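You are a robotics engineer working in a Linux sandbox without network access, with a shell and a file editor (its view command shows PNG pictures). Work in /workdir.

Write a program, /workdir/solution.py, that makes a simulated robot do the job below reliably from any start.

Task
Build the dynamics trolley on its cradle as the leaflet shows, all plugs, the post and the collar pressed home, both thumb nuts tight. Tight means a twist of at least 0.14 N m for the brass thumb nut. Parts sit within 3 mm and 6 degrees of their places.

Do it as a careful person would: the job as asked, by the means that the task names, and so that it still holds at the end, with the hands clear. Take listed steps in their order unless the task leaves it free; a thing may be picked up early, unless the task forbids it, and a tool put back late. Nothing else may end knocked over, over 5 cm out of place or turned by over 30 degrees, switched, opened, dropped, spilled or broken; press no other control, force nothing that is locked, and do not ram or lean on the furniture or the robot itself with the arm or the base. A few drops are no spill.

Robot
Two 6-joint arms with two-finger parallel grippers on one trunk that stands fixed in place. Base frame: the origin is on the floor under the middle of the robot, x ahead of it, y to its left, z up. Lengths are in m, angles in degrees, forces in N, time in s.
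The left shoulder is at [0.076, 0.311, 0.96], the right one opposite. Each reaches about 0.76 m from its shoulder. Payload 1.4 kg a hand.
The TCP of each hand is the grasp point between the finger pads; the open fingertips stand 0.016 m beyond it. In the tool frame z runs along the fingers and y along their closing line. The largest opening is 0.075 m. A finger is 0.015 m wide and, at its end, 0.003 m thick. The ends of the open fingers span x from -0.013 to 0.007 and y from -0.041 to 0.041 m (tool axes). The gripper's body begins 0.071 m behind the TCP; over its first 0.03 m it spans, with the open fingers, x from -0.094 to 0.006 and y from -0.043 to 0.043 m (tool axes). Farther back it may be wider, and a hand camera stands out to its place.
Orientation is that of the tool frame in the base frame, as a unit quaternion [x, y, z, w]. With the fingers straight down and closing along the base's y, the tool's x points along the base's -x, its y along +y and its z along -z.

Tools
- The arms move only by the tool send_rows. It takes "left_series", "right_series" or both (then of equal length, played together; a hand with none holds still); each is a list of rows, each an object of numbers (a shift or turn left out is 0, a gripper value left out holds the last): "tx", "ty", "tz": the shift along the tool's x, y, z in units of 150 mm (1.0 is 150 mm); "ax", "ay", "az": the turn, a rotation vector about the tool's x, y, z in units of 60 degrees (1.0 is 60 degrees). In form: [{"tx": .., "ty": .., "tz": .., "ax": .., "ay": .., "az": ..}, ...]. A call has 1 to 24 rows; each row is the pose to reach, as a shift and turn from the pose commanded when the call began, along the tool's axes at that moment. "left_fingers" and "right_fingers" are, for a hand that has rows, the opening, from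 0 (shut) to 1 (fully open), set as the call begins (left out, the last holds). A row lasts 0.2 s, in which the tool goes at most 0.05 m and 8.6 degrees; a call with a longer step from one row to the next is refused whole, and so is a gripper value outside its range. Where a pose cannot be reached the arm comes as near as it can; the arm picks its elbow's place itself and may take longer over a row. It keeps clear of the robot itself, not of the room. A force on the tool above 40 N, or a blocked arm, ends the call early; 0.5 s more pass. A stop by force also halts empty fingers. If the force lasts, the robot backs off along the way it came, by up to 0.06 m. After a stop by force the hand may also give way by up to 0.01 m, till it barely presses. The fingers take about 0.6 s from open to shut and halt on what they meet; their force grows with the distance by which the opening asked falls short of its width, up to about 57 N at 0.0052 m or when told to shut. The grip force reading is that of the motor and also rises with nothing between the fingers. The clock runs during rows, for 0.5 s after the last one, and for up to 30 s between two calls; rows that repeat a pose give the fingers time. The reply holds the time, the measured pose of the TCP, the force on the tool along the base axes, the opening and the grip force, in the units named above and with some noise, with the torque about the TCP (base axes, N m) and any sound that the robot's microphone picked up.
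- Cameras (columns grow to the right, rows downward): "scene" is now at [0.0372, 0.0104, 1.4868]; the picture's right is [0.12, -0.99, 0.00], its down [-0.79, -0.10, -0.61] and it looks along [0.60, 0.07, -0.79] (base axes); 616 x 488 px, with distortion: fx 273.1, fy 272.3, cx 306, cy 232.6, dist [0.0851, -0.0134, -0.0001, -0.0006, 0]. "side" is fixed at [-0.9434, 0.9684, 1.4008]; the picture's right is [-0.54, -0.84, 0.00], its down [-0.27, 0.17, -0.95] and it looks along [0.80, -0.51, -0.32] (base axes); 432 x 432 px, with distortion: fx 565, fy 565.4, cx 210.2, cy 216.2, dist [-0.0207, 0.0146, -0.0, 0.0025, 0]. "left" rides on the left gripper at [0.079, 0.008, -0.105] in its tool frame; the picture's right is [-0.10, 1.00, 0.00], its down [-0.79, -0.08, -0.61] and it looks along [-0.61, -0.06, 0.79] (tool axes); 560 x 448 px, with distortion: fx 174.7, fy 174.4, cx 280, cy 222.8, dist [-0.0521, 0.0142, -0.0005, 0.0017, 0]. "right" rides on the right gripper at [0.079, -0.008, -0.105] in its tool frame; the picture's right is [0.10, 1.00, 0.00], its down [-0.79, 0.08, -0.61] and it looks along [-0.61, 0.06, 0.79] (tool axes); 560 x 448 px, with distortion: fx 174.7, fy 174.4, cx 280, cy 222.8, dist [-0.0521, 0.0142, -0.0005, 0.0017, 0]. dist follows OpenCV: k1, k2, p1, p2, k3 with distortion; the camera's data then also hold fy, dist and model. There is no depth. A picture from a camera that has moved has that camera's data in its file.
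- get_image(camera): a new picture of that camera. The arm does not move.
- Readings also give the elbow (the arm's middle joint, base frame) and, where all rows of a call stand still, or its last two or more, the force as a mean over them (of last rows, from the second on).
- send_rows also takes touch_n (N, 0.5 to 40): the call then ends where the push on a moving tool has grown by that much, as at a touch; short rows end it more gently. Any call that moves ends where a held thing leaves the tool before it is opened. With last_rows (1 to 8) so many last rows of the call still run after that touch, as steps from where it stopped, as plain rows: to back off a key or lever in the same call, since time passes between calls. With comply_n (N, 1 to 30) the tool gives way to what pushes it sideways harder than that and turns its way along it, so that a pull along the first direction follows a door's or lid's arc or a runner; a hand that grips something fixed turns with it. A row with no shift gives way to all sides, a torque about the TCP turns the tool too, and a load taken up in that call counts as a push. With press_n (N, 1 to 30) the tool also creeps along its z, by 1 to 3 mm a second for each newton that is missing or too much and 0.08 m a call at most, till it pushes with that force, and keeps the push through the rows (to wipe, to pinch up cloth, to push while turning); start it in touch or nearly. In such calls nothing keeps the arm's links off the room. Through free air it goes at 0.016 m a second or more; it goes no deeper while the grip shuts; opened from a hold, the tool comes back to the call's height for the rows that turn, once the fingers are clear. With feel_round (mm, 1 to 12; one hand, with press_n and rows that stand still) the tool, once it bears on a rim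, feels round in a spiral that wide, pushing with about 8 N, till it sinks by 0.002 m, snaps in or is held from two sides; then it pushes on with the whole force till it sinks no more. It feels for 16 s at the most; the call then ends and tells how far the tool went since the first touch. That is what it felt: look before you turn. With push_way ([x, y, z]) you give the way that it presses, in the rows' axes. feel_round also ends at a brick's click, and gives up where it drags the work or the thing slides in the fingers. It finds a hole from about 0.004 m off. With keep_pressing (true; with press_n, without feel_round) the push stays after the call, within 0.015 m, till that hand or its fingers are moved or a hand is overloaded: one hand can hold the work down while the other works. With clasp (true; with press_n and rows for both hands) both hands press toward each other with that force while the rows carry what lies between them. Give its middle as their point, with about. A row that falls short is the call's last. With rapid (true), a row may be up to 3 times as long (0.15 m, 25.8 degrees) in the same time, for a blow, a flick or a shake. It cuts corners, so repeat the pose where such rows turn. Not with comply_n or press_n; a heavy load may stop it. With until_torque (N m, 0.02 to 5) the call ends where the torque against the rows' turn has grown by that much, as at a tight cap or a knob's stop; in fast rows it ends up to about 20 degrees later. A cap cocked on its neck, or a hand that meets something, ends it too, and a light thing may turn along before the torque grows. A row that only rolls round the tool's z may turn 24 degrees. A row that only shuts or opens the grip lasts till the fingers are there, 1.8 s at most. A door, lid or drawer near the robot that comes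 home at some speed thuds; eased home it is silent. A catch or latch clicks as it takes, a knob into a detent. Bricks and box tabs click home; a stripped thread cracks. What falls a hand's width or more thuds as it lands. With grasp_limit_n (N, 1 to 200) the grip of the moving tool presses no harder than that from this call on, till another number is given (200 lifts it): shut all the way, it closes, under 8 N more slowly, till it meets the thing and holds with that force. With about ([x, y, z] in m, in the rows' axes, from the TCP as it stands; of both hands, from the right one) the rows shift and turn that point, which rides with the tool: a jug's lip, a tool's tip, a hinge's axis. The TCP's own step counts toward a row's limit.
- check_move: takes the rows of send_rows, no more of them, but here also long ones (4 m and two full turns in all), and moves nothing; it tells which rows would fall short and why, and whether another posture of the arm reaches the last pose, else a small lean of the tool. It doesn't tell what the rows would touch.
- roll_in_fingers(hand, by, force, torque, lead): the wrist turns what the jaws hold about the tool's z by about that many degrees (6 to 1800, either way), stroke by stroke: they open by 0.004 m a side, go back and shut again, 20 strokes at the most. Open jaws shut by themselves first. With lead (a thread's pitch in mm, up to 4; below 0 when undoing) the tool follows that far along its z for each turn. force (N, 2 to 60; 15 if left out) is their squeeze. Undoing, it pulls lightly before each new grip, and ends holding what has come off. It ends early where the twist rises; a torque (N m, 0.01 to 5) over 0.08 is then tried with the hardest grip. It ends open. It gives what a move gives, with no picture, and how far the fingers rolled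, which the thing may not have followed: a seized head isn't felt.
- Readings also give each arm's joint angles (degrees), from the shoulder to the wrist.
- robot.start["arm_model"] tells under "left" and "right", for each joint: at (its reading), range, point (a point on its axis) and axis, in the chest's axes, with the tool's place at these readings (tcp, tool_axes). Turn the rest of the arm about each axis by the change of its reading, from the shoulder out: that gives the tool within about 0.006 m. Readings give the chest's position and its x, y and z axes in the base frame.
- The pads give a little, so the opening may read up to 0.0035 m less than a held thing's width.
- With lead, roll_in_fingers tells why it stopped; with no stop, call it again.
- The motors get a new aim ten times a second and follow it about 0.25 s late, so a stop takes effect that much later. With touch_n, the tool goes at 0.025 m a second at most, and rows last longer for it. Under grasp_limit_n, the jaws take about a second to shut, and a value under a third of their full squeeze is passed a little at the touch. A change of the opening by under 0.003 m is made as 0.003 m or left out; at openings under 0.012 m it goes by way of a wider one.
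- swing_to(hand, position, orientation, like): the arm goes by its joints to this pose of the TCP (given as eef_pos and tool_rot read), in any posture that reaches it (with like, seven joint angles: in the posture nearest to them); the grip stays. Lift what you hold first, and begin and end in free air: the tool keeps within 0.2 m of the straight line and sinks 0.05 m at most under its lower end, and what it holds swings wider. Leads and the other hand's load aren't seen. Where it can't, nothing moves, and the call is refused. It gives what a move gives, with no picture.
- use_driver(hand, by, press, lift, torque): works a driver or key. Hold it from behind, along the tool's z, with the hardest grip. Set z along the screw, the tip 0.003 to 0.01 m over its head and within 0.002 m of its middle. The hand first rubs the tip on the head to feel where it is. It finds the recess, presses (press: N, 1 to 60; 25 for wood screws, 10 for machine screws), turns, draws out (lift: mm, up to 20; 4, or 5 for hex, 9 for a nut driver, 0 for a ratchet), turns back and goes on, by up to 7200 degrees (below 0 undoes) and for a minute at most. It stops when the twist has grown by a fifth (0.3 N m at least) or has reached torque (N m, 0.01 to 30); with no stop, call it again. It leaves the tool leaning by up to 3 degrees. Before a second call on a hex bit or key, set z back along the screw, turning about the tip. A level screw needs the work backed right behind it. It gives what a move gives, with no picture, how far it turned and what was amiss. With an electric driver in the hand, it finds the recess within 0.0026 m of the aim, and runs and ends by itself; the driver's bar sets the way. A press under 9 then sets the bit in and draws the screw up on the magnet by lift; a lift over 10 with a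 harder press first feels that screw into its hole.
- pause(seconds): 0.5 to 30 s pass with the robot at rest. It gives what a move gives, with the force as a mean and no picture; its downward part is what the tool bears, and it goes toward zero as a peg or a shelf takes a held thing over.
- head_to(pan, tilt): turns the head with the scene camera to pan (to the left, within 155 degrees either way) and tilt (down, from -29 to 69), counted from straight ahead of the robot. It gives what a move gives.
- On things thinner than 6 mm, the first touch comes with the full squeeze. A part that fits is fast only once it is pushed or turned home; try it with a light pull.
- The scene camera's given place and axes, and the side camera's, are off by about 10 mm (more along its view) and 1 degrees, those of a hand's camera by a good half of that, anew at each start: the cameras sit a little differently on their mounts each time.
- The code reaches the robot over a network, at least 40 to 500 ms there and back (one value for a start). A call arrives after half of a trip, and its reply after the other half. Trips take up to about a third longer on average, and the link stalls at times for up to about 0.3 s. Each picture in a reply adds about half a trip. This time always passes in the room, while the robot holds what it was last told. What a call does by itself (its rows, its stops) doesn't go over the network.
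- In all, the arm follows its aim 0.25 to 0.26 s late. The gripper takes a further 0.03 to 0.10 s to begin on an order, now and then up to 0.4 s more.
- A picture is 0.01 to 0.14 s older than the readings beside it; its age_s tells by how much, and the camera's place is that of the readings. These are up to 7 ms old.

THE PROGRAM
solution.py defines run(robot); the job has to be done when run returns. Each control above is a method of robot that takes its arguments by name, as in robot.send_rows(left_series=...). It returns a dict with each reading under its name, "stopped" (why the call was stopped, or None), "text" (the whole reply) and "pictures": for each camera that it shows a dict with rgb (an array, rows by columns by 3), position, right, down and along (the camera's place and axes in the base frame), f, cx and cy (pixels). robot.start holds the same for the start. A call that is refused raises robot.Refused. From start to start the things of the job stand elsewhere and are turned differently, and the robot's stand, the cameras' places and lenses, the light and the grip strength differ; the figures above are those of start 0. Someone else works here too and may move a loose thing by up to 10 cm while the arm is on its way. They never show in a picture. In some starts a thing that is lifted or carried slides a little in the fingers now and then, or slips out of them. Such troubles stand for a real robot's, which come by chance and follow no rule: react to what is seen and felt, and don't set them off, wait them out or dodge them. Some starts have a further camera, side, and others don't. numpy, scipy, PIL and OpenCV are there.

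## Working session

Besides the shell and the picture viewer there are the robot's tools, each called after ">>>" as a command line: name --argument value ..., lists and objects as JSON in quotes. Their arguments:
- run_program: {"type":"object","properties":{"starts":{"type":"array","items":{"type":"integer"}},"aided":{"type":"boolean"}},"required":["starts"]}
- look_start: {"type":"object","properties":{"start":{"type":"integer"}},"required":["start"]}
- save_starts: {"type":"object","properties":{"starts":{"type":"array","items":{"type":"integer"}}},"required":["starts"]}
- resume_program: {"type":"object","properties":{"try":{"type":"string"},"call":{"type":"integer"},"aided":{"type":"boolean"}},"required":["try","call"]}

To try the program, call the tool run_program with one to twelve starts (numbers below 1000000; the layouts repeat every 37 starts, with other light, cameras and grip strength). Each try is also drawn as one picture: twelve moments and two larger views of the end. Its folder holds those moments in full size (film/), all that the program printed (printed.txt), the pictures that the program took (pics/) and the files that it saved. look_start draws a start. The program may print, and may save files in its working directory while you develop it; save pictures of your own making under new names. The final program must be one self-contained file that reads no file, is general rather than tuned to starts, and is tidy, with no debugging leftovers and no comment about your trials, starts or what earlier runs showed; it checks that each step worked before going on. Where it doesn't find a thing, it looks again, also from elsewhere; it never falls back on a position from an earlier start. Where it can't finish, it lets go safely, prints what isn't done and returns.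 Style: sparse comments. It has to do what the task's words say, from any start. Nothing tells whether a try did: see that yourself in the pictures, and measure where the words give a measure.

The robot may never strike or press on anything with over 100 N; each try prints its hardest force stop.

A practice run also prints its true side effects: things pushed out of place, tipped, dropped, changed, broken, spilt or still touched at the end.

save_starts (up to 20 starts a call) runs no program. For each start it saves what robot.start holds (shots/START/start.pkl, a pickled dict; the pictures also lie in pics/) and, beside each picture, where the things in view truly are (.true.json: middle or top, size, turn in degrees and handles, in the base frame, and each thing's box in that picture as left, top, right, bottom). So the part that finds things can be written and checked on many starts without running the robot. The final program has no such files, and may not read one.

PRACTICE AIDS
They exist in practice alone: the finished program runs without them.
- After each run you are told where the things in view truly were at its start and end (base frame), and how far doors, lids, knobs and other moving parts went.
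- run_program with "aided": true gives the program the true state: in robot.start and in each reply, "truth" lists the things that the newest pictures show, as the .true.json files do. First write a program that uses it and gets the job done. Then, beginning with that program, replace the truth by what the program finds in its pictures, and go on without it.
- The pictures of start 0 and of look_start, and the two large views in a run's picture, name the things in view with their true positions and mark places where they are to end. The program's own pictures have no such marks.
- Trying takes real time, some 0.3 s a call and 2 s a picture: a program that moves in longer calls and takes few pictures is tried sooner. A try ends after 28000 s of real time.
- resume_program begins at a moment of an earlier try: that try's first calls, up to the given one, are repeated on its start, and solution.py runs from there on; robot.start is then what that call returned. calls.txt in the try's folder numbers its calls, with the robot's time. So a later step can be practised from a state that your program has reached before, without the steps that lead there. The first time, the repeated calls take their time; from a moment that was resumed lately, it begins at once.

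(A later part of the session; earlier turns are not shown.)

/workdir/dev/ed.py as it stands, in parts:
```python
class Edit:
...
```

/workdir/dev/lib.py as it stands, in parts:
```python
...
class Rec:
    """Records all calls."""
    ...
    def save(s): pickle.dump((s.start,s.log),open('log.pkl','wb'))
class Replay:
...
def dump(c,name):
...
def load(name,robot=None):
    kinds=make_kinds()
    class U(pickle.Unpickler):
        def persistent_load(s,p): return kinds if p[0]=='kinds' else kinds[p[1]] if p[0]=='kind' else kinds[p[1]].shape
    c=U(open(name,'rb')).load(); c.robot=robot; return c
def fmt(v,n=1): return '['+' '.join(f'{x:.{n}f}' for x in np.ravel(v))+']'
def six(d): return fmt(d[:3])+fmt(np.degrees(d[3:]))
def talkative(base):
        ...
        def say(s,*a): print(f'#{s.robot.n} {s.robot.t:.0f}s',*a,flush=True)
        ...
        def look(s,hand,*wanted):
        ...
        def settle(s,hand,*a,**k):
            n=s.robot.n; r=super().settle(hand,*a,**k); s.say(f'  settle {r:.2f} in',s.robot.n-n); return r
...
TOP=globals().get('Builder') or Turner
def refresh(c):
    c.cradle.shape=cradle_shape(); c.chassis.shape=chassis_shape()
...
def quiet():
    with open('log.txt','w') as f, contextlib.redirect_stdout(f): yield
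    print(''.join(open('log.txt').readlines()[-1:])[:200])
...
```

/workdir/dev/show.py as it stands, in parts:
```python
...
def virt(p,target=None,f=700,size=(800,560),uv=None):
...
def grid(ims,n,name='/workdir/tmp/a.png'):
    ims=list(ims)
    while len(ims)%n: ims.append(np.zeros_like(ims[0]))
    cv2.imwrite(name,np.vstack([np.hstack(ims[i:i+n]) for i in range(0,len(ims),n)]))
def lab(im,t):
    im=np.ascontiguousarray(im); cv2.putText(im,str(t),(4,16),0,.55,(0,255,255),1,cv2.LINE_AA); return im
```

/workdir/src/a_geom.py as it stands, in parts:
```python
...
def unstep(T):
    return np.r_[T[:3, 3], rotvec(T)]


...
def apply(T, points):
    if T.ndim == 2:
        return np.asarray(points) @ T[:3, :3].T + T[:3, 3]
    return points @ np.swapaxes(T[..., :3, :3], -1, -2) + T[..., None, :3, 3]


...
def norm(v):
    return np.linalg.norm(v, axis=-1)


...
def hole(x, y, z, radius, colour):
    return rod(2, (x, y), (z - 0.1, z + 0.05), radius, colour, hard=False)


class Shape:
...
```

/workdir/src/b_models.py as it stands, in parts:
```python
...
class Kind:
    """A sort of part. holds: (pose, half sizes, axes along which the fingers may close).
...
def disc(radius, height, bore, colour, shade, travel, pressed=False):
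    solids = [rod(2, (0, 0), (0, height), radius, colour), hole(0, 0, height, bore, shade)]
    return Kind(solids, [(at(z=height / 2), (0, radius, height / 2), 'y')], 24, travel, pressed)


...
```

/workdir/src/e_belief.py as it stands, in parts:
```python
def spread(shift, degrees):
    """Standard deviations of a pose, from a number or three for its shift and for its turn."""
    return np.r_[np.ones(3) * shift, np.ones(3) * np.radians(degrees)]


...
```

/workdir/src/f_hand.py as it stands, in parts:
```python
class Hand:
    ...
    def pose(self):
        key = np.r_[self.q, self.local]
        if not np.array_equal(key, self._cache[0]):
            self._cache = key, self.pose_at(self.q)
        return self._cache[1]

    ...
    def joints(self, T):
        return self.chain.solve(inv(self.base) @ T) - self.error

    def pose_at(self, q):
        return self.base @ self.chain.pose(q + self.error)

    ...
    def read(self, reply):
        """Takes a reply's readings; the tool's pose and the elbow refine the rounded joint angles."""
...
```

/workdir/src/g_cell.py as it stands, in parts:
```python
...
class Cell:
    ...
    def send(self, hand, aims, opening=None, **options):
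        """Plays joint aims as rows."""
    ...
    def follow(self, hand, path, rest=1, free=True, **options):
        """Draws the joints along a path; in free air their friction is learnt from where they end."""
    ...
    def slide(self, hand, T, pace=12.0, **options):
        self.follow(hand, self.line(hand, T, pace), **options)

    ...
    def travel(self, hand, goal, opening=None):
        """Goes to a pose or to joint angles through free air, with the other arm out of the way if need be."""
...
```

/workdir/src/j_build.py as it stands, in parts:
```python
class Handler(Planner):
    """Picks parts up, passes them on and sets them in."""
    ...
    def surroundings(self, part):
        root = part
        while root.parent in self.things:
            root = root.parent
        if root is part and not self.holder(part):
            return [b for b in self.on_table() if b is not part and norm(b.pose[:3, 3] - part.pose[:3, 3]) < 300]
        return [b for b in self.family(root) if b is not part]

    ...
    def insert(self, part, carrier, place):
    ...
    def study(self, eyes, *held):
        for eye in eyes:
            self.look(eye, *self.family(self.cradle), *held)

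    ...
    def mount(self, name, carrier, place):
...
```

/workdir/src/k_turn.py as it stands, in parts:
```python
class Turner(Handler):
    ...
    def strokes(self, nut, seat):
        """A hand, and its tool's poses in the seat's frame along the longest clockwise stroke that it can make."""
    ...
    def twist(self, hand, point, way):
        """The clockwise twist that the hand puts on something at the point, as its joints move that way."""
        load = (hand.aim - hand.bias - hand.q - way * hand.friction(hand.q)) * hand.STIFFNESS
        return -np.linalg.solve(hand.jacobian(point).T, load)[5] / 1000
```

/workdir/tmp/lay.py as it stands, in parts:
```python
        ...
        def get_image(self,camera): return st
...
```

```bash
cd /workdir && cat src/j_build.py src/k_turn.py; cat dev/lib.py dev/go.py dev/ed.py dev/mock.py tmp/all.py
```

```text
class Handler(Planner):
    """Picks parts up, passes them on and sets them in."""

    def holder(self, part):
        return part.parent if part.parent in self.hands else None

    def grip_on(self, part):
        hand = part.parent
        return Grip(hand, inv(part.local), hand.width)

    def surroundings(self, part):
        root = part
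        while root.parent in self.things:
            root = root.parent
        if root is part and not self.holder(part):
            return [b for b in self.on_table() if b is not part and norm(b.pose[:3, 3] - part.pose[:3, 3]) < 300]
        return [b for b in self.family(root) if b is not part]

    def way_out(self, hand, tool, width):
        """An opening, and the direction in which the open fingers get clear most freely."""
        options = []
        for play, share in itertools.product((PLAY, PLAY + 4, PLAY + 10), (1, 0.5, 0)):
            opening, way = min(max(width + play, 13), 75), unit(share * EZ - (1 - share) * tool[:3, 2])
            tools = np.array([at(*way * d) @ tool for d in range(0, 46, 5)])
            gaps = self.gaps(tools, hand_points(hand.name, opening), 7)
            options.append((gaps.min() + 0.5 * gaps.mean() + 0.3 * min(hand.room(tools).min(), 8), opening, way))
        return max(options, key=lambda option: option[0])[1:]

    def close_on(self, part, grip):
        hand, tool = grip.hand, part.pose @ grip.pose
        self.slide(hand, tool, 7, free=False)
        if self.settle(hand, tool, apply(tool, (0, 0, 12)), spread((0.9, 0.9, 0.8), 1.5), 5) > 4:
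            raise Trouble(f'the {hand.name} fingers do not get to the {part.name}')
        self.send(hand, [hand.q + hand.bias] * 2, 0, grasp_limit_n=part.kind.squeeze)
        hand.width = grip.width
        if not -4.5 < hand.opening - grip.width < 2:
            raise Trouble(f'the {hand.name} fingers missed the {part.name}')

    def pick(self, part, grip):
        hand = grip.hand
        opening, way = self.way_out(hand, part.pose @ grip.pose, grip.width)
        self.travel(hand, at(*way * 45) @ part.pose @ grip.pose, opening)
        if self.look(hand, *self.surroundings(part), part).get(part, 0) < part.kind.shows:
            raise Trouble(f'the {part.name} is not where it was')
        self.slide(hand, at(*way * 16) @ part.pose @ grip.pose)
        self.look(hand, *self.surroundings(part), part)
        self.close_on(part, grip)
        hand.held = part
        part.loosen(spread((0.4, 0.4, 0.1), (0.3, 0.3, 1)))
        self.look(hand, *self.surroundings(part), part)
        part.attach(hand)
        part.loosen(spread(0.25, 0.7))
        self.slide(hand, at(z=32) @ hand.pose, 6, free=False)
        self.check_hold(part)

    def check_hold(self, part):
        hand = self.holder(part)
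        if hand.opening < hand.width - 4.5 or self.look(hand, part).get(part, 1) < part.kind.shows:
            raise Trouble(f'the {part.name} slipped')

    def hand_over(self, part, grip):
        giver, taker = self.holder(part), grip.hand
        pose = self.meeting(part, self.grip_on(part), grip)
        if pose is None:
            raise Trouble(f'the hands cannot meet at the {part.name}')
        self.travel(giver, pose @ inv(part.local))
        self.travel(taker, part.pose @ grip.pose @ at(z=-45), max(grip.width + PLAY, 13))
        for back in (22, 0):
            self.look(taker, part)
            self.look(giver, part)
            if back:
                self.slide(taker, part.pose @ grip.pose @ at(z=-back))
        self.close_on(part, grip)
        taker.held = part
        part.loosen(spread(0.3, 1))
        self.look(giver, part)
        self.look(taker, part)
        part.attach(taker)
        giver.held = None
        self.send(giver, [giver.q + giver.bias] * 2, max(giver.width + PLAY, 13))
        self.slide(giver, giver.pose @ at(z=-55), 8)
        part.loosen(spread(0.3, 1))
        self.check_hold(part)
        self.look(giver, part)

    def watch(self, hand, part, carrier, tool):
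        """Takes the free hand's camera to where it sees the seat from another side; returns that hand."""
        other, point = self.other(hand), apply(tool @ part.local, part.shape.centre)
        self.send(other, [other.aim], 13)
        tools, sights, lengths = self.viewpoints(other, point, 130, 0.03)
        own = unit(point - (tool @ hand.mount)[:3, 3])
        merits = norm(np.cross(sights, own)) * norm(sights[:, :2]) ** 0.5 / lengths
        points = apply(tools, np.vstack([hand_points(other.name, other.opening, False), (-44, 0, -150), (-44, 0, -200)]))
        merits *= (other.side * (points[..., 1] - point[1])).min(1) > -45
        for q in (hand.q, hand.joints(tool)):
            merits *= hand.shape.distance(apply(inv(hand.pose_at(q)), points), 25).min(1) >= 25
            merits *= norm(points[:, :, None] - hand.spheres(q)[7:]).min((1, 2)) > 70
        bodies, found = self.bodies(), []
        wanted = [bodies.index(b) for b in self.family(carrier) + [part]]
        for k in np.argsort(-merits)[:min(np.count_nonzero(merits), 300)]:
            q = other.joints(tools[k])
            if (all(norm(sights[k] - sights[j]) > 0.15 for _, j in found)
                    and all(self.arms_gap(other, q, p, 22) >= 22 for p in (hand.q, hand.joints(tool)))
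                    and self.gaps(tools[k], self.load_points(other), 20) >= 20):
                scene = [(b.shape, tools[k] if b is other else b.pose) for b in bodies]
                outline = Outline(other.picture, tools[k] @ other.camera.local, scene, wanted)
                mine = outline.body == wanted[-1]
                near = ~mine & (norm(outline.points - point) < 60)
                found.append((merits[k] * np.sqrt(mine.sum() * near.sum()) * lengths[k] ** 0.5, k))
                if len(found) == 10:
                    break
        for _, k in sorted(found, reverse=True):
            path = self.route(other, other.joints(tools[k]), 0)
            if path:
                self.follow(other, path)
                return [other]
        return []

    def offset(self, part, carrier, place):
        """The part's shift and turn off its seat, along the world's axes."""
        seat = carrier.pose @ place
        return np.r_[part.pose[:3, 3] - seat[:3, 3], rotvec(part.pose[:3, :3] @ seat[:3, :3].T)]

    def insert(self, part, carrier, place):
        hand, kind = self.holder(part), part.kind
        grip = self.grip_on(part)
        cost, tool = Stand(self, hand, part, carrier.pose @ place, grip.pose[None], np.array([grip.width]), kind.travel + 10, 1).best(0)
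        if cost == np.inf:
            raise Trouble(f'the {part.name} cannot be set in with this grip')
        place = inv(carrier.pose) @ tool @ part.local
        self.travel(hand, at(z=kind.travel + 14) @ tool)
        eyes = [hand] + self.watch(hand, part, carrier, tool)
        for aside in ((0, 0), (0, 0), (1, 0), (-1, 0), (0, 1), (0, -1)):
            if self.enter(part, carrier, place, eyes, np.array(aside)):
                break
        else:
            raise Trouble(f'the {part.name} does not go in')
        snapped = self.press(hand, part.pose[:3, 3], 29 if kind.pressed else 3)
        self.offset(part, carrier, place)
        self.release(part, carrier)
        part.loosen(spread((0.7, 0.7, 1.5), 1.5))
        self.study(eyes)
        for eye in eyes[1:]:
            self.travel(eye, eye.home)
        offset = self.offset(part, carrier, place)
        if norm(offset[:3]) > 3:
            raise Trouble(f'the {part.name} did not go in')
        part.put(carrier, place, spread(0.4, 0.5))
        part.seated = True

    def study(self, eyes, *held):
        for eye in eyes:
            self.look(eye, *self.family(self.cradle), *held)

    def enter(self, part, carrier, place, eyes, aside):
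        """Lines the part up over its seat and lowers it; returns whether it found its way in."""
        hand, travel = self.holder(part), part.kind.travel

        def above(height):
            return at(*aside, height) @ carrier.pose @ place @ inv(part.local)

        def height():
            return self.offset(part, carrier, place)[2]

        shoulder = np.eye(6)[1] / hand.jacobian((carrier.pose @ place)[:3, 3])[2, 1]
        self.study(eyes, part)
        self.slide(hand, hand.pose_at(hand.joints(above(travel)) + 4 * shoulder), 5)
        self.study(eyes, part)
        ready = hand.pose_at(hand.joints(above(travel)) + 3.5 * shoulder)
        self.settle(hand, ready, (ready @ part.local)[:3, 3], spread((0.45, 0.45, 1.3), 1.0))
        self.follow(hand, [hand.q + shoulder * (travel - 2.5 - height()) * share for share in (0.5, 1)], free=False)
        self.slide(hand, above(max(height() - 7, -1)), 3, free=False)
        if height() > travel - 3:
            self.push(hand, -(6 if part.kind.pressed else 3) * EZ, point=part.pose[:3, 3])
        if height() > travel - 3:
            part.loosen(spread(0.3, 0.7))
            return False
        aside = 0 * aside
        self.slide(hand, above(-1), 5, free=False)
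        height()
        return True

    def press(self, hand, point, most):
        """Pushes down ever harder till something snaps home; returns whether it did."""
        snapped = False
        for force in np.r_[np.arange(6, most - 2, 6), most]:
            snapped = 'snap' in self.push(hand, -force * EZ, point=point).get('heard', '')
            if snapped:
                break
        for force in (1, 0):
            self.push(hand, -force * EZ, point=point)
        return snapped

    def release(self, part, carrier):
        hand = self.holder(part)
        part.attach(carrier)
        hand.held = None
        opening, way = self.way_out(hand, hand.pose, hand.width)
        self.send(hand, [hand.q + hand.bias] * 2, opening)
        self.slide(hand, at(*way * 40) @ hand.pose, 8)
        self.chassis.loosen(spread((0.3, 0.3, 0.05), (0.05, 0.05, 0.2)))

    def mount(self, name, carrier, place):
        carrier = next(b for b in self.things if b.name == carrier)
        part = min((p for p in self.parts if p.name == name and not p.seated), key=lambda p: not p.found)
        if not part.found:
            self.search(part)
        _, grips = self.plan(part, carrier.pose @ place)
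        if grips is None:
            raise Trouble(f'no grip brings the {name} to its place')
        self.pick(part, grips[0])
        for grip in grips[1:]:
            self.hand_over(part, grip)
        self.insert(part, carrier, place)
class Turner(Handler):
    """Screws the thumb nuts down."""

    PITCH = 1.0

    def strokes(self, nut, seat):
        """A hand, and its tool's poses in the seat's frame along the longest clockwise stroke that it can make."""
        poses, widths, costs, _ = nut.kind.grips
        chosen = np.flatnonzero((poses[:, 2, 2] < -0.3) & (costs < costs.min() + 1))
        best, count = (-np.inf, None, None), len(nut.kind.same)
        for hand in self.hands:
            stand = Stand(self, hand, nut, seat, poses[chosen], widths[chosen] + 4, 6, 1)
            for n, i in enumerate(chosen):
                ring = np.tile(stand.costs[n], 2)
                for first, length in itertools.product(range(count), range(3, 11)):
                    merit = length - 1.5 * ring[first:first + length].max() - 2 * costs[i]
                    if merit > best[0]:
                        tools = stand.tools[n, (first + np.arange(length)[::-1]) % count]
                        gap = self.gaps(tools, hand_points(hand.name, widths[i] + PLAY + 4), 5, [nut]).min()
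                        if gap > 2.5 and merit + 0.5 * (gap - 5) > best[0]:
                            best = merit + 0.5 * (gap - 5), hand, inv(seat) @ tools
        if best[1] is None:
            raise Trouble('no hand can turn the nut')
        return best[1:]

    def twist(self, hand, point, way):
        """The clockwise twist that the hand puts on something at the point, as its joints move that way."""
        load = (hand.aim - hand.bias - hand.q - way * hand.friction(hand.q)) * hand.STIFFNESS
        return -np.linalg.solve(hand.jacobian(point).T, load)[5] / 1000
import sys,os,pickle,time,glob,traceback,json
sys.path.insert(0,'/workdir/dev')
for _f in sorted(glob.glob('/workdir/src/*.py')): exec(compile(open(_f).read(),_f,'exec'))
np.set_printoptions(precision=2,suppress=True,linewidth=170)
from show import grid,lab
from truth import things
def overlay(pic,cam,bodies,wanted,scale=3,box=None,flip=True):
    im=cv2.resize(np.clip(pic.rgb[...,::-1],0,255).astype(np.uint8),None,fx=scale,fy=scale,interpolation=cv2.INTER_CUBIC)
    o=Outline(pic,cam,[(b.shape,b.pose) for b in bodies],[bodies.index(b) for b in wanted],3)
    if len(o.uv):
        for (u,v),m in zip((o.uv+.5)*scale-.5,o.match()): cv2.circle(im,(int(u*16),int(v*16)),13,(0,255,0) if m>.3 else (255,0,255),-1,cv2.LINE_AA,4)
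    if box: im=im[box[1]*scale:box[3]*scale,box[0]*scale:box[2]*scale]
    return cv2.rotate(im,cv2.ROTATE_180) if flip else im
class Rec:
    """Records all calls."""
    def __init__(s,robot,n=0): s.robot=robot; s.start=robot.start; s.Refused=robot.Refused; s.log=[]; s.n=n; s.t=0; s.truth=None
    def __getattr__(s,name):
        if name.startswith('__'): raise AttributeError(name)
        def f(**k):
            r=getattr(s.robot,name)(**k); s.n+=1; s.log.append((s.n,name,k,r)); s.t=r.get('time_s',s.t)
            if 'truth' in r and name=='get_image': s.truth=r['truth']
            return r
        return f
    def save(s): pickle.dump((s.start,s.log),open('log.pkl','wb'))
class Replay:
    Refused=RuntimeError
    def __init__(s,run): s.start,s.log=pickle.load(open(glob.glob(f'/workdir/runs/{run}*/log.pkl')[0],'rb')); s.i=0; s.n=0; s.t=0; s.truth=None
    def __getattr__(s,name):
        if name.startswith('__'): raise AttributeError(name)
        def f(**k):
            n,nm,kk,r=s.log[s.i]; assert nm==name,(n,nm,name); s.i+=1; s.n=n; s.t=r.get('time_s',s.t)
            if 'truth' in r and name=='get_image': s.truth=r['truth']
            return r
        return f
def dump(c,name):
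    r=c.robot; c.robot=None
    try:
        class P(pickle.Pickler):
            def persistent_id(s,o):
                for k,v in c.kinds.items():
                    if o is v: return ('kind',k)
                    if o is v.shape: return ('shape',k)
                if o is c.kinds: return ('kinds',0)
        for h in c.hands: h.picture._tones={}
        P(open(name,'wb')).dump(c)
    finally: c.robot=r
def load(name,robot=None):
    kinds=make_kinds()
    class U(pickle.Unpickler):
        def persistent_load(s,p): return kinds if p[0]=='kinds' else kinds[p[1]] if p[0]=='kind' else kinds[p[1]].shape
    c=U(open(name,'rb')).load(); c.robot=robot; return c
def fmt(v,n=1): return '['+' '.join(f'{x:.{n}f}' for x in np.ravel(v))+']'
def six(d): return fmt(d[:3])+fmt(np.degrees(d[3:]))
def talkative(base):
    class Dev(base):
        def say(s,*a): print(f'#{s.robot.n} {s.robot.t:.0f}s',*a,flush=True)
        def call(s,control,**k):
            r=super().call(control,**k)
            extra=[l for l in r['text'].split('\n') if l.strip() and not l.startswith(('time_s','left_','right_','chest','head')) and 'joints allow' not in l]
            if extra: s.say('   TEXT',' | '.join(extra)[:400],fmt(max((h.force for h in s.hands),key=norm)))
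            return r
        def look(s,hand,*wanted):
            before=wanted[-1].pose if wanted else None; cam=hand.camera.pose
            sc=super().look(hand,*wanted)
            focus=getattr(s,'focus',None)
            if wanted:
                p=focus if focus in wanted else wanted[-1]; first=wanted[0]
                ref=s.chassis if (s.chassis in wanted and p.parent in s.hands) else p.parent if p.parent in s.hands else hand
                s.say(f'  look {hand.name[0]}',first.name,f'{sc.get(first,9):.2f}',p.name,f'{sc.get(p,9):.2f}','local',six(unstep(inv(s.ref)@p.local)) if p.parent in s.hands and getattr(s,'refp',None) is p.parent else '', 'doubt',six(np.sqrt(np.abs(np.diag(s.belief.doubt(p,ref))))))
                os.makedirs('ov',exist_ok=True)
                uv=hand.picture.project(apply(inv(hand.camera.pose),apply(p.pose,p.shape.centre)))
                u,v=np.clip(uv,(90,70),hand.picture.size-(90,70)).astype(int)
                try: cv2.imwrite(f'ov/{s.robot.n:04d}.jpg',lab(overlay(hand.picture,hand.camera.pose,s.bodies(),list(wanted),3,(u-90,v-70,u+90,v+70)),f'{s.robot.n} {hand.name[0]} {p.name}'))
                except Exception as e: print(e)
            return sc
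        def settle(s,hand,*a,**k):
            n=s.robot.n; r=super().settle(hand,*a,**k); s.say(f'  settle {r:.2f} in',s.robot.n-n); return r
        def offset(s,part,*a):
            o=super().offset(part,*a); h=s.holder(part); s.say('    offset',six(o),fmt(h.force) if h else '',f'{h.opening:.1f}' if h else ''); return o
        def close_on(s,part,grip):
            s.ref,s.refp=inv(grip.pose),grip.hand
            try: super().close_on(part,grip)
            finally: s.say('  closed',f'{grip.hand.opening:.1f}/{grip.width:.1f}',six(unstep(inv(part.pose@grip.pose)@grip.hand.pose)))
        def plan(s,part,seat,holding=None):
            t=time.time(); r=super().plan(part,seat,holding); s.focus=part
            lean=lambda T:round(np.degrees(np.arccos(np.clip(-T[2,2],-1,1))))
            s.say('PLAN',part.name,f'{r[0]:.1f}',[(g.hand.name[0],round(float(g.width)),lean(part.pose@g.pose)) for g in r[1] or []],f'{time.time()-t:.0f}s'); return r
        def inspect(s,part,spot):
            r=super().inspect(part,spot); s.say('inspect',part.name,fmt(spot),r,six(unstep(part.pose))); return r
    Dev.__qualname__=Dev.__name__='Dev'; globals()['Dev']=Dev
    return Dev
def sheet(run,ns,cols=3):
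    d=glob.glob(f'/workdir/runs/{run}*')[0]
    fs=[f for f in sorted(glob.glob(d+'/ov/*.jpg')) if int(f[-8:-4]) in ns]
    grid([cv2.imread(f) for f in fs],cols)
import contextlib
TOP=globals().get('Builder') or Turner
def refresh(c):
    c.cradle.shape=cradle_shape(); c.chassis.shape=chassis_shape()
@contextlib.contextmanager
def quiet():
    with open('log.txt','w') as f, contextlib.redirect_stdout(f): yield
    print(''.join(open('log.txt').readlines()[-1:])[:200])
def zoom(run,ns,cols=3,crop=(120,90,420,330),s=1):
    d=glob.glob(f'/workdir/runs/{run}*')[0]; ims=[]
    for n in ns:
        im=cv2.imread(f'{d}/ov/{n:04d}.jpg')[crop[1]:crop[3],crop[0]:crop[2]]; ims.append(lab(cv2.resize(im,None,fx=s,fy=s,interpolation=cv2.INTER_AREA if s<1 else cv2.INTER_CUBIC),n))
    grid(ims,cols)
"""python3 dev/go.py FIRST LAST [RUN CALL]: writes a dev solution.py"""
import sys,glob
a,b=sys.argv[1:3]
if len(sys.argv)>3:
    d=glob.glob(f'/workdir/runs/{sys.argv[3]}*')[0]
    init=f"r=Rec(robot,{sys.argv[4]}); c=load('{d}/s{sys.argv[4]}.pkl',r); refresh(c)"; first='pass'
else: init='r=Rec(robot); c=Dev(r)'; first="c.survey(); c.say('surveyed'); dump(c,f's{r.n}.pkl')"
open('/workdir/solution.py','w').write(f'''import sys; sys.path.insert(0,'/workdir/dev')
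from lib import *
Dev=talkative(TOP)
def run(robot):
    {init}
    with quiet():
        try:
            {first}
            for k in range({a},{b}):
                c.mount(*STEPS[k]); c.say('DONE',k,STEPS[k][0]); dump(c,f's{{r.n}}.pkl')
        except Exception: traceback.print_exc(file=sys.stdout); dump(c,f'x{{r.n}}.pkl')
    r.save()
''')
class Edit:
    def __init__(s,f): s.f='/workdir/'+(f if '/' in f else [x for x in ('src/'+y for y in __import__('os').listdir('/workdir/src')) if x.startswith('src/'+f+'_')][0]); s.s=open(s.f).read()
    def __call__(s,a,b):
        assert a in s.s,a
        s.s=s.s.replace(a,b); open(s.f,'w').write(s.s); return s
    def between(s,a,b,new):
        i=s.s.index(a); j=s.s.index(b,i) if b else len(s.s); s.s=s.s[:i]+new+s.s[j:]; open(s.f,'w').write(s.s); return s
import sys; sys.path.insert(0,'/workdir/tmp')
from pl import *
def mock(c,verbose=False):
    W={}
    def follow(hand,path,**k):
        hand.q=hand.aim=path[-1]; c.rows=getattr(c,'rows',0)+len(path)
        if k.get('opening') is not None: hand.opening=k['opening']
    def send(hand,aims,opening=None,**k):
        if opening is not None: hand.opening=opening or W[hand]
    co,w=c.close_on,c.watch
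    def close_on(p,g): W[g.hand]=g.width; co(p,g)
    def watch(hand,part,*a):
        t=time.time(); r=w(hand,part,*a); s=[part.pose[:3,3]-h.camera.pose[:3,3] for h in [hand]+r]
        c.seen=(f'{norm(s[1]):.0f}mm{np.degrees(np.arccos(unit(s[0])@unit(s[1]))):.0f}d' if r else 'NOEYE')+(f'({time.time()-t:.0f}s)' if time.time()-t>4 else ''); return r
    c.follow,c.send,c.close_on,c.watch=follow,send,close_on,watch
    c.look=lambda h,*w:{b:1 for b in w}; c.swing=lambda *a:None; c.settle=lambda *a,**k:0; c.push=lambda *a,**k:{}
    return c
import sys; sys.path.insert(0,'/workdir/dev')
from mock import *
for s in map(int,sys.argv[2:]):
    c=mock(world(s,int(sys.argv[1]),Handler)); out=[]; t=time.time(); pl=c.plan
    def plan(part,seat,holding=None):
        r=pl(part,seat,holding); c.d=desc(c,part,seat,r[1]); return r
    c.plan=plan
    for name,carrier,place in STEPS:
        c.seen=''
        try: c.mount(name,carrier,place); out.append(f'{name[:4]}:{c.d} {c.seen}')
        except Trouble as e:
            out.append(f'{name[:4]}:{c.d} !!{e}@'+'<'.join(f.name+str(f.lineno) for f in traceback.extract_tb(e.__traceback__)[2:4]))
            p=[p for p in c.parts if p.name==name and not p.seated][0]; p.parent,p.local,p.seated=[b for b in c.things if b.name==carrier][0],place,True
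            for h in c.hands: h.held=None; h.q=h.home
    print(s,c.cradle.pose[:2,3].round(-1).astype(int),' | '.join(out),round(time.time()-t),flush=True)
```

```bash
cd /workdir && ls runs/ && ls runs/017_start7 runs/017_start7/ov && cat runs/017_start7/log.txt | tail -50 && cat solution.py && cat dev/show.py dev/truth.py
```

```text
004_start2
005_start0
006_start7
007_start7
008_start5
009_start5
010_start0
011_start1
011_start2
012_start2
013_start0
013_start6
014_start7
015_start7
016_start2
016_start7
017_start7
runs/017_start7:
calls.txt
film
film.png
log.pkl
log.txt
ov
pics
printed.txt
s426.pkl
solution.py

runs/017_start7/ov:
0399.jpg
0401.jpg
0406.jpg
0408.jpg
0413.jpg
0414.jpg
0416.jpg
0417.jpg
0425.jpg
0426.jpg
0428.jpg
0429.jpg
0431.jpg
0432.jpg
0434.jpg
0435.jpg
#397 0s PLAN nut 2.5 [('l', 22, 20)] 1s
#399 670s   look l board 0.81 nut 0.70 local  doubt [0.2 0.1 0.2][0.4 0.4 0.5]
#401 672s   look l board 0.80 nut 0.64 local  doubt [0.2 0.1 0.2][0.3 0.3 0.5]
#404 677s   settle 0.95 in 2
#405 678s   closed 20.0/22.0 [-1.0 -0.4 -0.4][0.0 -0.2 0.0]
#406 678s   look l board 0.81 nut 0.56 local  doubt [0.3 0.2 0.2][0.4 0.4 1.1]
#408 681s   look l nut 0.40 nut 0.40 local [-0.5 -0.3 1.1][-0.1 0.5 0.3] doubt [0.3 0.2 0.2][0.7 0.7 1.3]
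#413 698s   look l cradle 0.54 nut 0.46 local [-0.4 -0.3 0.9][-0.1 0.6 0.5] doubt [0.3 0.2 0.3][0.5 0.6 1.3]
#414 698s   look r cradle 0.69 nut 0.00 local [-1.2 -0.7 1.4][-0.1 0.6 0.5] doubt [0.2 0.1 0.1][0.5 0.6 1.3]
#416 701s   look l cradle 0.61 nut 0.48 local [-1.1 -0.7 1.3][-0.0 0.7 0.5] doubt [0.2 0.1 0.1][0.5 0.5 1.3]
#417 701s   look r cradle 0.68 nut 0.16 local [-1.4 -0.8 1.6][0.0 0.2 0.3] doubt [0.1 0.1 0.1][0.5 0.5 1.3]
#420 706s   settle 0.91 in 3
#420 706s     offset [0.5 -0.1 13.8][-1.1 -0.5 -0.1] [2.4 -1.1 0.5] 19.5
#420 706s     offset [0.5 -0.1 13.8][-1.1 -0.5 -0.1] [2.4 -1.1 0.5] 19.5
#421 707s     offset [-1.1 0.8 11.0][-1.0 -0.2 -0.0] [0.0 -0.2 1.9] 19.5
#422 709s     offset [-0.1 0.3 5.8][-0.3 -0.0 0.0] [-4.9 3.1 0.9] 19.5
#422 709s     offset [-0.1 0.3 5.8][-0.3 -0.0 0.0] [-4.9 3.1 0.9] 19.5
#423 710s     offset [-0.4 0.6 5.6][-0.2 -0.0 0.0] [-1.8 1.0 5.5] 19.5
True
#425 712s   look l cradle 0.62 nut 0.49 local [-1.4 -0.9 1.6][-0.1 0.3 0.4] doubt [0.1 0.1 0.1][0.4 0.5 1.3]
#426 712s   look r cradle 0.67 nut 0.09 local [-1.4 -0.8 1.6][-0.1 0.3 0.3] doubt [0.1 0.1 0.1][0.4 0.4 1.3]
#426 712s     offset [-0.3 -0.0 5.8][-0.3 0.0 -0.1] [0.6 0.3 0.8] 19.5
#427 763s    TEXT stopped: the force on the tool changed by as much as was asked; the commanded pose is now the measured one | fingers rolled: 93.0 | strokes: 3 [-3.3 -0.8 0.6]
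#427 763s     offset [39.1 6.0 16.9][15.8 -14.7 -58.5] [0.9 -0.6 0.6] 74.9
#428 763s   look l cradle 0.36 nut 0.00 local  doubt [0.7 0.7 1.9][0.7 0.7 1.4]
#429 763s   look r cradle 0.00 nut 9.00 local  doubt [1.6 1.4 2.3][0.7 0.7 1.4]
#429 763s     offset [35.7 6.9 13.6][15.7 -14.7 -58.8]  
#430 876s    TEXT fingers rolled: 44.0 | strokes: 3 | stopped: the grip shut on nothing [-0.5 -0.1 0.8]
#430 876s     offset [35.7 6.9 13.6][15.7 -14.7 -58.8]  
#431 876s   look l cradle 0.50 nut 0.00 local  doubt [0.9 0.9 2.7][0.8 0.8 1.5]
#432 876s   look r cradle 0.32 nut 9.00 local  doubt [0.9 0.9 2.7][0.8 0.8 1.5]
#432 876s     offset [35.7 7.1 13.7][15.7 -14.6 -58.8]  
#433 880s    TEXT fingers rolled: 0.0 | strokes: 0 | stopped: the jaws are shut, and hold nothing [0.3 0.6 0.7]
#433 880s     offset [35.7 7.1 13.7][15.7 -14.6 -58.8]  
#434 880s   look l cradle 0.50 nut 0.00 local  doubt [1.1 1.1 3.3][1.0 1.0 1.5]
#435 880s   look r cradle 0.31 nut 9.00 local  doubt [1.1 1.1 3.3][1.0 1.0 1.5]
#435 880s     offset [35.7 7.2 13.7][15.7 -14.6 -58.8]  
import sys; sys.path.insert(0,'/workdir/dev')
from lib import *
Dev=talkative(TOP)
def run(robot):
    r=Rec(robot,397); c=load('/workdir/runs/016_start7/s397.pkl',r); refresh(c)
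    with quiet():
        try:
            name,_,place=STEPS[8]; car=c.chassis
            part=[p for p in c.parts if p.name=='nut'][0]
            g=c.plan(part,car.pose@place)[1][0]; c.pick(part,g); h=g.hand
            tool=Stand(c,h,part,car.pose@place,inv(part.local)[None],np.array([22]),22,1).best(0)[1]
            place=inv(car.pose)@tool@part.local
            c.travel(h,at(z=26)@tool); eyes=[h]+c.watch(h,part,car,tool)
            print(c.enter(part,car,place,eyes,np.zeros(2)))
            c.push(h,np.zeros(3)); c.study(eyes,part); c.offset(part,car,place); c.place=place; dump(c,f's{r.n}.pkl')
            for k in range(3):
                c.call(r.roll_in_fingers,hand=h.name,by=360,force=15,torque=0.2,lead=1.0)
                c.offset(part,car,place)
                if k==0: part.attach(car); h.held=None
                part.loosen(spread((.3,.3,2),.5)); c.study(eyes); c.offset(part,car,place)
        except Exception: traceback.print_exc(file=sys.stdout); dump(c,f'x{r.n}.pkl')
    r.save()
import pickle,sys,cv2,numpy as np
def load(run): return pickle.load(open(f'/workdir/runs/{run}/log.pkl','rb'))
def virt(p,target=None,f=700,size=(800,560),uv=None):
    K=np.array([[p['f'],0,p['cx']],[0,p['fy'],p['cy']],[0,0,1]])
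    R=np.array([p['right'],p['down'],p['along']]).T
    if target is not None: z=np.array(target)-p['position']
    else:
        x=cv2.undistortPoints(np.array([[uv]],float),K,p['dist'])[0,0]; z=R@np.r_[x,1]
    z/=np.linalg.norm(z); x=-R[:,0]; x=x-z*(x@z); x/=np.linalg.norm(x); V=np.c_[x,np.cross(z,x),z]
    K2=np.array([[f,0,size[0]/2],[0,f,size[1]/2],[0,0,1]])
    m1,m2=cv2.initUndistortRectifyMap(K,p['dist'],V.T@R,K2,size,cv2.CV_32FC1)
    return cv2.remap(p['rgb'][...,::-1],m1,m2,cv2.INTER_CUBIC)
def grid(ims,n,name='/workdir/tmp/a.png'):
    ims=list(ims)
    while len(ims)%n: ims.append(np.zeros_like(ims[0]))
    cv2.imwrite(name,np.vstack([np.hstack(ims[i:i+n]) for i in range(0,len(ims),n)]))
def lab(im,t):
    im=np.ascontiguousarray(im); cv2.putText(im,str(t),(4,16),0,.55,(0,255,255),1,cv2.LINE_AA); return im
import json,numpy as np
def things(s):
    th=[]
    for c in ['scene','left','right','side']:
        try: t=json.load(open(f'/workdir/shots/{s}/pics/000_{c}.true.json'))['things']
        except: continue
        for x in t:
            if not any(y['name']==x['name'] and np.allclose(y['centre'],x['centre'],atol=.002) for y in th): th.append(x)
    return th
```

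```bash
cd /workdir && cat > tmp/v.py <<'E'
import sys; sys.path.insert(0,'/workdir/dev')
from lib import *
from show import virt
st,log=pickle.load(open('runs/017_start7/log.pkl','rb'))
ims=[]
for n,name,k,r in log:
    if name=='get_image':
        t=[x for x in r.get('truth',[]) if 'nut' in x['name']]
        if n in(399,401,414,426,429,435): print(n,t)
        if n in (399,401,408,426,429,435):
            p=list(r['pictures'].values())[0]
            tgt=min(t,key=lambda x:np.linalg.norm(np.array(x['centre'])-p['position']))['centre'] if t else None
            if tgt is not None: ims.append(lab(virt(p,tgt,f=700,size=(330,300)),n))
grid(ims,3)
E
python3 tmp/v.py
```

```text
399 [{'name': 'brass thumb nut', 'centre': [0.284, -0.179, 0.769], 'size': [0.022, 0.022, 0.014], 'yaw': 177.0, 'tilt': 0, 'foot_top_z': [0.762, 0.776]}, {'name': 'brass thumb nut', 'centre': [0.281, -0.244, 0.769], 'size': [0.022, 0.022, 0.014], 'yaw': 177.0, 'tilt': 0, 'foot_top_z': [0.762, 0.776]}]
401 [{'name': 'brass thumb nut', 'centre': [0.284, -0.179, 0.769], 'size': [0.022, 0.022, 0.014], 'yaw': 177.0, 'tilt': 0, 'foot_top_z': [0.762, 0.776]}, {'name': 'brass thumb nut', 'centre': [0.281, -0.244, 0.769], 'size': [0.022, 0.022, 0.014], 'yaw': 177.0, 'tilt': 0, 'foot_top_z': [0.762, 0.776]}]
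414 [{'name': 'brass thumb nut', 'centre': [0.44, 0.103, 0.849], 'size': [0.022, 0.022, 0.014], 'yaw': -146.0, 'tilt': 1, 'foot_top_z': [0.842, 0.856]}, {'name': 'brass thumb nut', 'centre': [0.281, -0.244, 0.769], 'size': [0.022, 0.022, 0.014], 'yaw': 177.0, 'tilt': 0, 'foot_top_z': [0.762, 0.776]}]
426 [{'name': 'brass thumb nut', 'centre': [0.438, 0.102, 0.824], 'size': [0.022, 0.022, 0.014], 'yaw': -145.0, 'tilt': 0, 'foot_top_z': [0.817, 0.831]}, {'name': 'brass thumb nut', 'centre': [0.281, -0.244, 0.769], 'size': [0.022, 0.022, 0.014], 'yaw': 177.0, 'tilt': 0, 'foot_top_z': [0.762, 0.776]}]
429 [{'name': 'brass thumb nut', 'centre': [0.448, 0.102, 0.828], 'size': [0.022, 0.022, 0.014], 'yaw': 113.0, 'tilt': 12, 'foot_top_z': [0.818, 0.837]}, {'name': 'brass thumb nut', 'centre': [0.281, -0.244, 0.769], 'size': [0.022, 0.022, 0.014], 'yaw': 177.0, 'tilt': 0, 'foot_top_z': [0.762, 0.776]}]
435 [{'name': 'brass thumb nut', 'centre': [0.439, 0.102, 0.824], 'size': [0.022, 0.022, 0.014], 'yaw': 68.0, 'tilt': 0, 'foot_top_z': [0.817, 0.831]}, {'name': 'brass thumb nut', 'centre': [0.281, -0.244, 0.769], 'size': [0.022, 0.022, 0.014], 'yaw': 177.0, 'tilt': 0, 'foot_top_z': [0.762, 0.776]}]
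```

View /workdir/tmp/a.png

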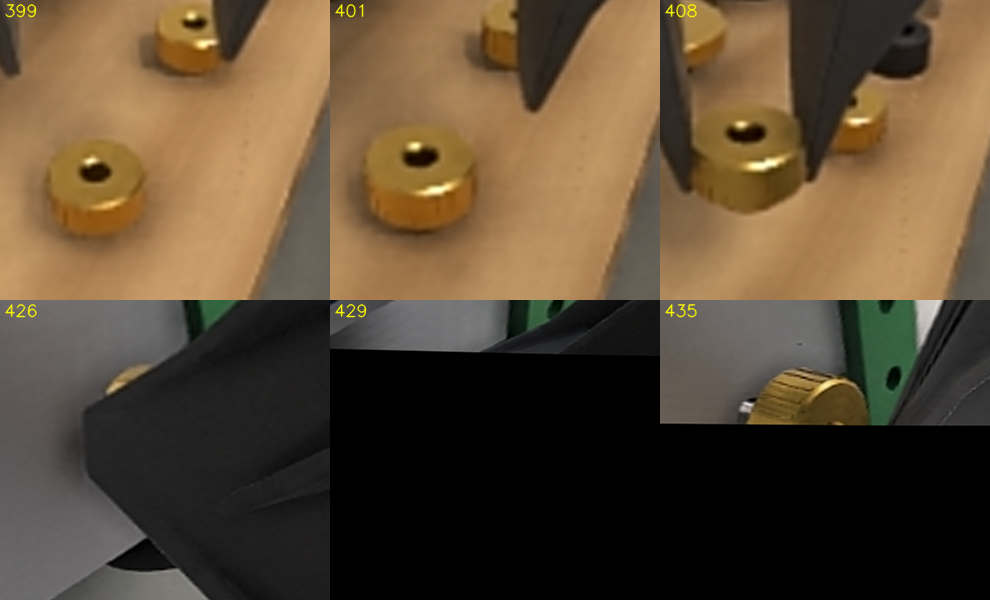

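```bash
cd /workdir && cat > tmp/nutfit.py <<'E'
import sys; sys.path.insert(0,'/workdir/dev')
from lib import *
Dev=talkative(Handler)
st,log=pickle.load(open('runs/017_start7/log.pkl','rb'))
L={n:r for n,name,k,r in log}
for r_,z0,ch in [(11,0,0),(11,3,0),(11,4,0),(11,5,0),(10.5,3,0),(10.5,4,0),(10.5,5,0),(10,3,0),(10,4,0),(10,5,0),(10.5,4,1),(11,4,1),(11,5,1)]:
    c=load('runs/016_start7/s397.pkl'); refresh(c)
    sol=[rod(2,(0,0),(z0,14-ch),r_,BRASS),hole(0,0,14,3.2,(45,30,10))]
    if ch: sol.append(rod(2,(0,0),(14-ch,14),r_,BRASS,r_-ch))
    if z0: sol.append(rod(2,(0,0),(0,z0),7,BRASS))
    nuts=[p for p in c.parts if p.name=='nut']
    for p in nuts: p.shape=Shape(*sol)
    h=c.hands[0]; out=[]
    for n in (398,399,400,401):
        r=L[n]
        if n in(398,400): 
            h.read(r); continue
        class R: get_image=staticmethod(lambda camera:r)
        c.robot=R
        sc=Handler.look(c,h,*c.surroundings(nuts[0]),nuts[0]); out.append(round(float(sc[nuts[0]]),2)); out.append(round(float(sc.get(nuts[1],0)),2))
    print(r_,z0,ch,out,fmt(nuts[0].local[:3,3],2),fmt(nuts[1].local[:3,3],2))
E
python3 tmp/nutfit.py
```

```text
11 0 0 [0.7, 0.61, 0.64, 0.62] [-85.06 -99.90 22.02] [-19.55 -99.69 21.46]
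11 3 0 [0.82, 0.76, 0.8, 0.77] [-85.15 -99.96 22.01] [-19.63 -99.75 21.40]
11 4 0 [0.82, 0.76, 0.8, 0.78] [-85.19 -99.93 22.00] [-19.72 -99.83 21.33]
11 5 0 [0.82, 0.76, 0.8, 0.74] [-85.17 -99.98 22.00] [-19.63 -99.76 21.40]
10.5 3 0 [0.82, 0.77, 0.78, 0.77] [-85.08 -99.99 22.06] [-19.61 -99.73 21.40]
10.5 4 0 [0.82, 0.75, 0.78, 0.75] [-85.13 -100.01 22.03] [-19.65 -99.79 21.38]
10.5 5 0 [0.81, 0.76, 0.78, 0.77] [-85.15 -99.96 22.03] [-19.63 -99.78 21.39]
10 3 0 [0.79, 0.76, 0.76, 0.79] [-85.04 -99.97 22.08] [-19.61 -99.75 21.40]
10 4 0 [0.79, 0.75, 0.75, 0.77] [-85.10 -100.00 22.06] [-19.59 -99.74 21.42]
10 5 0 [0.79, 0.71, 0.74, 0.69] [-85.15 -100.02 22.01] [-19.58 -99.74 21.43]
10.5 4 1 [0.8, 0.72, 0.76, 0.77] [-85.03 -99.98 22.08] [-19.60 -99.76 21.40]
11 4 1 [0.83, 0.75, 0.8, 0.77] [-85.02 -99.91 22.06] [-19.65 -99.79 21.37]
11 5 1 [0.83, 0.75, 0.79, 0.79] [-84.99 -99.90 22.11] [-19.63 -99.78 21.38]
```

```bash
cd /workdir && cat > tmp/e.py <<'E'
from ed import Edit
b=Edit('b')
b("""        'nut': disc(11, 14, 3.4, BRASS, (45, 30, 10), 11.5),
""","""        'nut': Kind([rod(2, (0, 0), (4, 14), 10.8, BRASS), rod(2, (0, 0), (0, 4), 7, BRASS), hole(0, 0, 14, 3.2, (45, 30, 10))],
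                    [(at(z=9), (0, 10.5, 5), 'y')], 24, 5.8),
""")
E
PYTHONPATH=dev python3 tmp/e.py
cat > solution.py <<'E'
import sys; sys.path.insert(0,'/workdir/dev')
from lib import *
Dev=talkative(TOP)
def run(robot):
    r=Rec(robot,397); c=load('/workdir/runs/016_start7/s397.pkl',r); refresh(c)
    def tr():
        r.get_image(camera='scene')
        t=[x for x in r.truth if 'nut' in x['name'] and x['centre'][2]>.8]
        return [(x['centre'],x['yaw'],x['tilt']) for x in t]
    with quiet():
        try:
            name,_,place=STEPS[8]; car=c.chassis
            c.mount(name,'chassis',at(z=5.8)@place); dump(c,f's{r.n}.pkl')
            nut=[p for p in c.parts if p.name=='nut' and p.seated][0]
            h,tools=c.strokes(nut,car.pose@place); c.say('strokes',h.name,len(tools),np.degrees(np.arccos(-tools[0,2,2])),fmt(tools[0,:3,3]))
            def poses(z): return at(z=z)@car.pose@place@tools
            z=5.8; c.focus=nut
            c.travel(h,at(z=40)@poses(z)[0],32); c.study([h]); c.slide(h,at(z=14)@poses(z)[0]); c.study([h]); c.slide(h,poses(z)[0],7)
            c.say(tr())
            for k in range(22):
                P=poses(z)
                c.settle(h,P[0],apply(P[0],(0,0,12)),spread(1.3,2),3)
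                rep=c.send(h,[h.q+h.bias],0,grasp_limit_n=8)
                c.say('closed',h.opening,rep['left_grasp_force'],rep['right_grasp_force'])
                dz=15/360*np.arange(len(P))
                path=list(h.joints(np.array([at(z=-d-0.7)@T for d,T in zip(dz,P)])))
                c.follow(h,path[1:],free=False); rep=r.log[-1][3]
                tw=c.twist(h,(car.pose@place)[:3,3],np.sign(path[-1]-path[-2]))
                c.say('turned',f'{tw:.3f}',rep[h.name+'_ft_torque'],rep[h.name+'_ft_force'],six(unstep(inv(h.pose_at(path[-1]))@h.pose)),h.opening)
                z=max(z-dz[-1],0); nut.local=at(z=z)@place
                c.send(h,[h.q+h.bias],32)
                c.follow(h,list(h.joints(poses(z)[::-1]))[1:])
                if k%2==0 or tw>0.1: c.say('z',f'{z:.2f}',tr())
                c.z=z; dump(c,f's{r.n}.pkl')
                if tw>0.1 and k>3 and getattr(c,'was',0)>0.1: break
                c.was=tw
        except Exception: traceback.print_exc(file=sys.stdout); dump(c,f'x{r.n}.pkl')
    r.save()
E
```

```text
(no output)
```

>>> resume_program --try "016_start7" --call 397 --aided true

```text
start 7: the program ran to its end; ended at 812 s after 75 calls; force stops 0; side effects: none; picture: runs/018_start7/film.png
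truly, at the start (base frame, m): wheel set middle [0.323, 0.441, 0.785], turned -90.0 degrees; wheel set middle [0.323, 0.363, 0.785], turned -90.0 degrees; ballast block middle [0.433, 0.425, 0.772], turned -90.0 degrees; trolley deck middle [0.498, 0.365, 0.779], turned -90.0 degrees; brass mass middle [0.359, -0.187, 0.776], turned 177.0 degrees; brass mass middle [0.355, -0.267, 0.776], turned 177.0 degrees; red mass middle [0.351, -0.347, 0.777], turned 177.0 degrees; timing card middle [0.49, -0.274, 0.789], turned -93.0 degrees; axle keeper middle [0.249, 0.23, 0.749], turned 123.0 degrees; brass thumb nut middle [0.284, -0.179, 0.769], turned 177.0 degrees; axle keeper middle [0.345, 0.223, 0.749], turned -169.0 degrees; brass thumb nut middle [0.281, -0.244, 0.769], turned 177.0 degrees; mass post middle [0.276, -0.348, 0.778], turned 177.0 degrees; grip collar middle [0.278, -0.298, 0.769], turned 177.0 degrees; card clip middle [0.429, -0.186, 0.773], turned -93.0 degrees; red buffer middle [0.421, -0.345, 0.766], turned -93.0 degrees
truly, at the end (base frame, m): wheel set middle [0.439, -0.038, 0.786], turned 90.0 degrees; wheel set middle [0.439, 0.137, 0.786], turned 90.0 degrees; ballast block middle [0.438, 0.05, 0.789], turned -90.0 degrees; trolley deck middle [0.438, 0.049, 0.812], turned -90.0 degrees; brass mass middle [0.359, -0.187, 0.776], turned 177.0 degrees; brass mass middle [0.355, -0.267, 0.776], turned 177.0 degrees; red mass middle [0.351, -0.347, 0.777], turned 177.0 degrees; timing card middle [0.49, -0.274, 0.789], turned -93.0 degrees; brass thumb nut middle [0.439, 0.101, 0.822], turned -81.0 degrees; brass thumb nut middle [0.281, -0.244, 0.769], turned 177.0 degrees; mass post middle [0.276, -0.348, 0.778], turned 177.0 degrees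; grip collar middle [0.278, -0.298, 0.769], turned 177.0 degrees; card clip middle [0.429, -0.186, 0.773], turned -93.0 degrees; red buffer middle [0.438, -0.08, 0.795], turned -90.0 degrees; tow hitch middle [0.439, 0.179, 0.795], turned -90.0 degrees; trolley chassis middle [0.438, 0.049, 0.8], turned -90.0 degrees
#472 812s z 3.92 [([0.439, 0.101, 0.822], -81.0, 0)]
```

```bash
cd /workdir && cat runs/018_start7/log.txt | cut -c1-220
```

```text
#397 0s PLAN nut 2.4 [('l', 21, 20)] 1s
#399 670s   look l board 0.81 nut 0.80 local  doubt [0.2 0.1 0.2][0.4 0.4 0.5]
#401 672s   look l board 0.81 nut 0.81 local  doubt [0.2 0.1 0.2][0.3 0.3 0.5]
#405 678s   settle 0.96 in 3
#406 679s   closed 20.2/21.0 [1.3 0.6 -0.2][0.3 0.4 -0.1]
#407 679s   look l board 0.81 nut 0.74 local  doubt [0.3 0.2 0.2][0.4 0.4 1.1]
#409 682s   look l nut 0.69 nut 0.69 local [2.3 0.5 2.8][-0.2 -1.1 0.0] doubt [0.3 0.2 0.2][0.8 0.7 1.3]
#414 698s   look l cradle 0.64 nut 0.75 local [2.6 0.7 2.7][-0.1 -1.5 0.2] doubt [0.3 0.2 0.3][0.6 0.6 1.3]
#415 698s   look r cradle 0.87 nut 0.42 local [2.0 0.4 3.1][-0.3 -1.8 0.7] doubt [0.2 0.2 0.1][0.6 0.5 1.3]
#417 701s   look l cradle 0.65 nut 0.75 local [2.1 0.6 3.0][-0.1 -1.8 0.9] doubt [0.2 0.1 0.1][0.5 0.5 1.3]
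#418 701s   look r cradle 0.87 nut 0.46 local [2.1 0.6 3.1][-0.2 -1.7 1.6] doubt [0.1 0.1 0.1][0.5 0.5 1.2]
#423 709s   settle 0.88 in 5
#423 709s     offset [0.7 -0.8 8.8][-0.6 -0.4 -0.2] [1.5 -0.9 0.3] 20.0
#423 709s     offset [0.7 -0.8 8.8][-0.6 -0.4 -0.2] [1.5 -0.9 0.3] 20.0
#424 710s     offset [-0.4 0.8 5.6][-0.3 0.1 -0.1] [0.3 -0.3 1.3] 20.0
#425 712s     offset [0.9 -0.3 1.1][-0.2 -0.3 0.1] [-0.3 -0.2 1.6] 19.6
#425 712s     offset [0.9 -0.3 1.1][-0.2 -0.3 0.1] [-0.3 -0.2 1.6] 19.6
#426 713s     offset [0.3 -0.1 -0.3][-0.2 0.0 0.0] [-0.5 0.7 3.3] 19.6
#429 717s     offset [0.6 -0.3 -0.2][-0.3 -0.0 0.0] [-2.5 0.1 -1.7] 19.6
#432 720s   look l cradle 0.57 nut 0.76 local  doubt [0.7 0.4 0.8][1.1 1.1 1.9]
#433 720s   look r cradle 0.85 nut 0.75 local  doubt [0.2 0.1 0.1][0.5 0.6 1.7]
#435 731s     offset [-0.2 0.1 -0.4][0.2 0.4 2.2]  
#435 731s strokes left 10 1.9090959104164224e-06 [0.5 -0.9 20.0]
#437 736s   look l cradle 0.70 nut 0.63 local  doubt [0.1 0.2 0.4][0.5 0.5 0.5]
#439 738s   look l cradle 0.52 nut 0.62 local  doubt [0.1 0.2 0.4][0.5 0.5 0.5]
#441 741s [([0.438, 0.102, 0.824], -147.0, 0)]
#444 745s   settle 0.77 in 3
#445 746s closed 21.1 22.1 0.1
#446 751s turned 0.217 [0.01, -0.1, 0.05] [3.9, -4.1, -0.9] [-2.0 2.9 1.1][-0.7 -0.4 -0.8] 21.4
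#449 757s z 5.42 [([0.438, 0.102, 0.824], 82.0, 0)]
#450 758s   settle 0.44 in 1
#451 760s closed 21.3 10.4 0.0
#452 765s turned 0.239 [-0.02, -0.07, 0.08] [4.6, -1.7, -0.7] [1.3 1.7 0.8][-0.1 -0.5 -1.0] 21.1
#455 771s z 5.05 [([0.439, 0.102, 0.823], -51.0, 0)]
#456 773s   settle 0.96 in 1
#457 774s closed 21.1 11.2 0.0
#458 779s turned 0.027 [-0.03, 0.0, 0.06] [5.7, -1.0, -0.1] [1.4 1.7 0.7][-0.4 -0.5 -0.9] 20.9
#461 785s z 4.67 [([0.439, 0.101, 0.823], -179.0, 0)]
#462 787s   settle 0.40 in 1
#463 788s closed 20.6 9.9 0.0
#464 793s turned 0.239 [0.01, -0.08, 0.05] [5.5, -2.5, -0.8] [-0.1 2.0 0.8][-0.3 -0.7 -0.9] 20.2
#467 799s z 4.30 [([0.439, 0.101, 0.822], 54.0, 0)]
#467 799s   settle 0.44 in 0
#468 801s closed 20.2 5.5 0.1
#469 805s turned 0.177 [-0.02, -0.07, 0.07] [5.4, -2.7, -0.6] [0.8 1.7 0.7][-0.3 -0.5 -1.0] 20.2
#472 812s z 3.92 [([0.439, 0.101, 0.822], -81.0, 0)]
```

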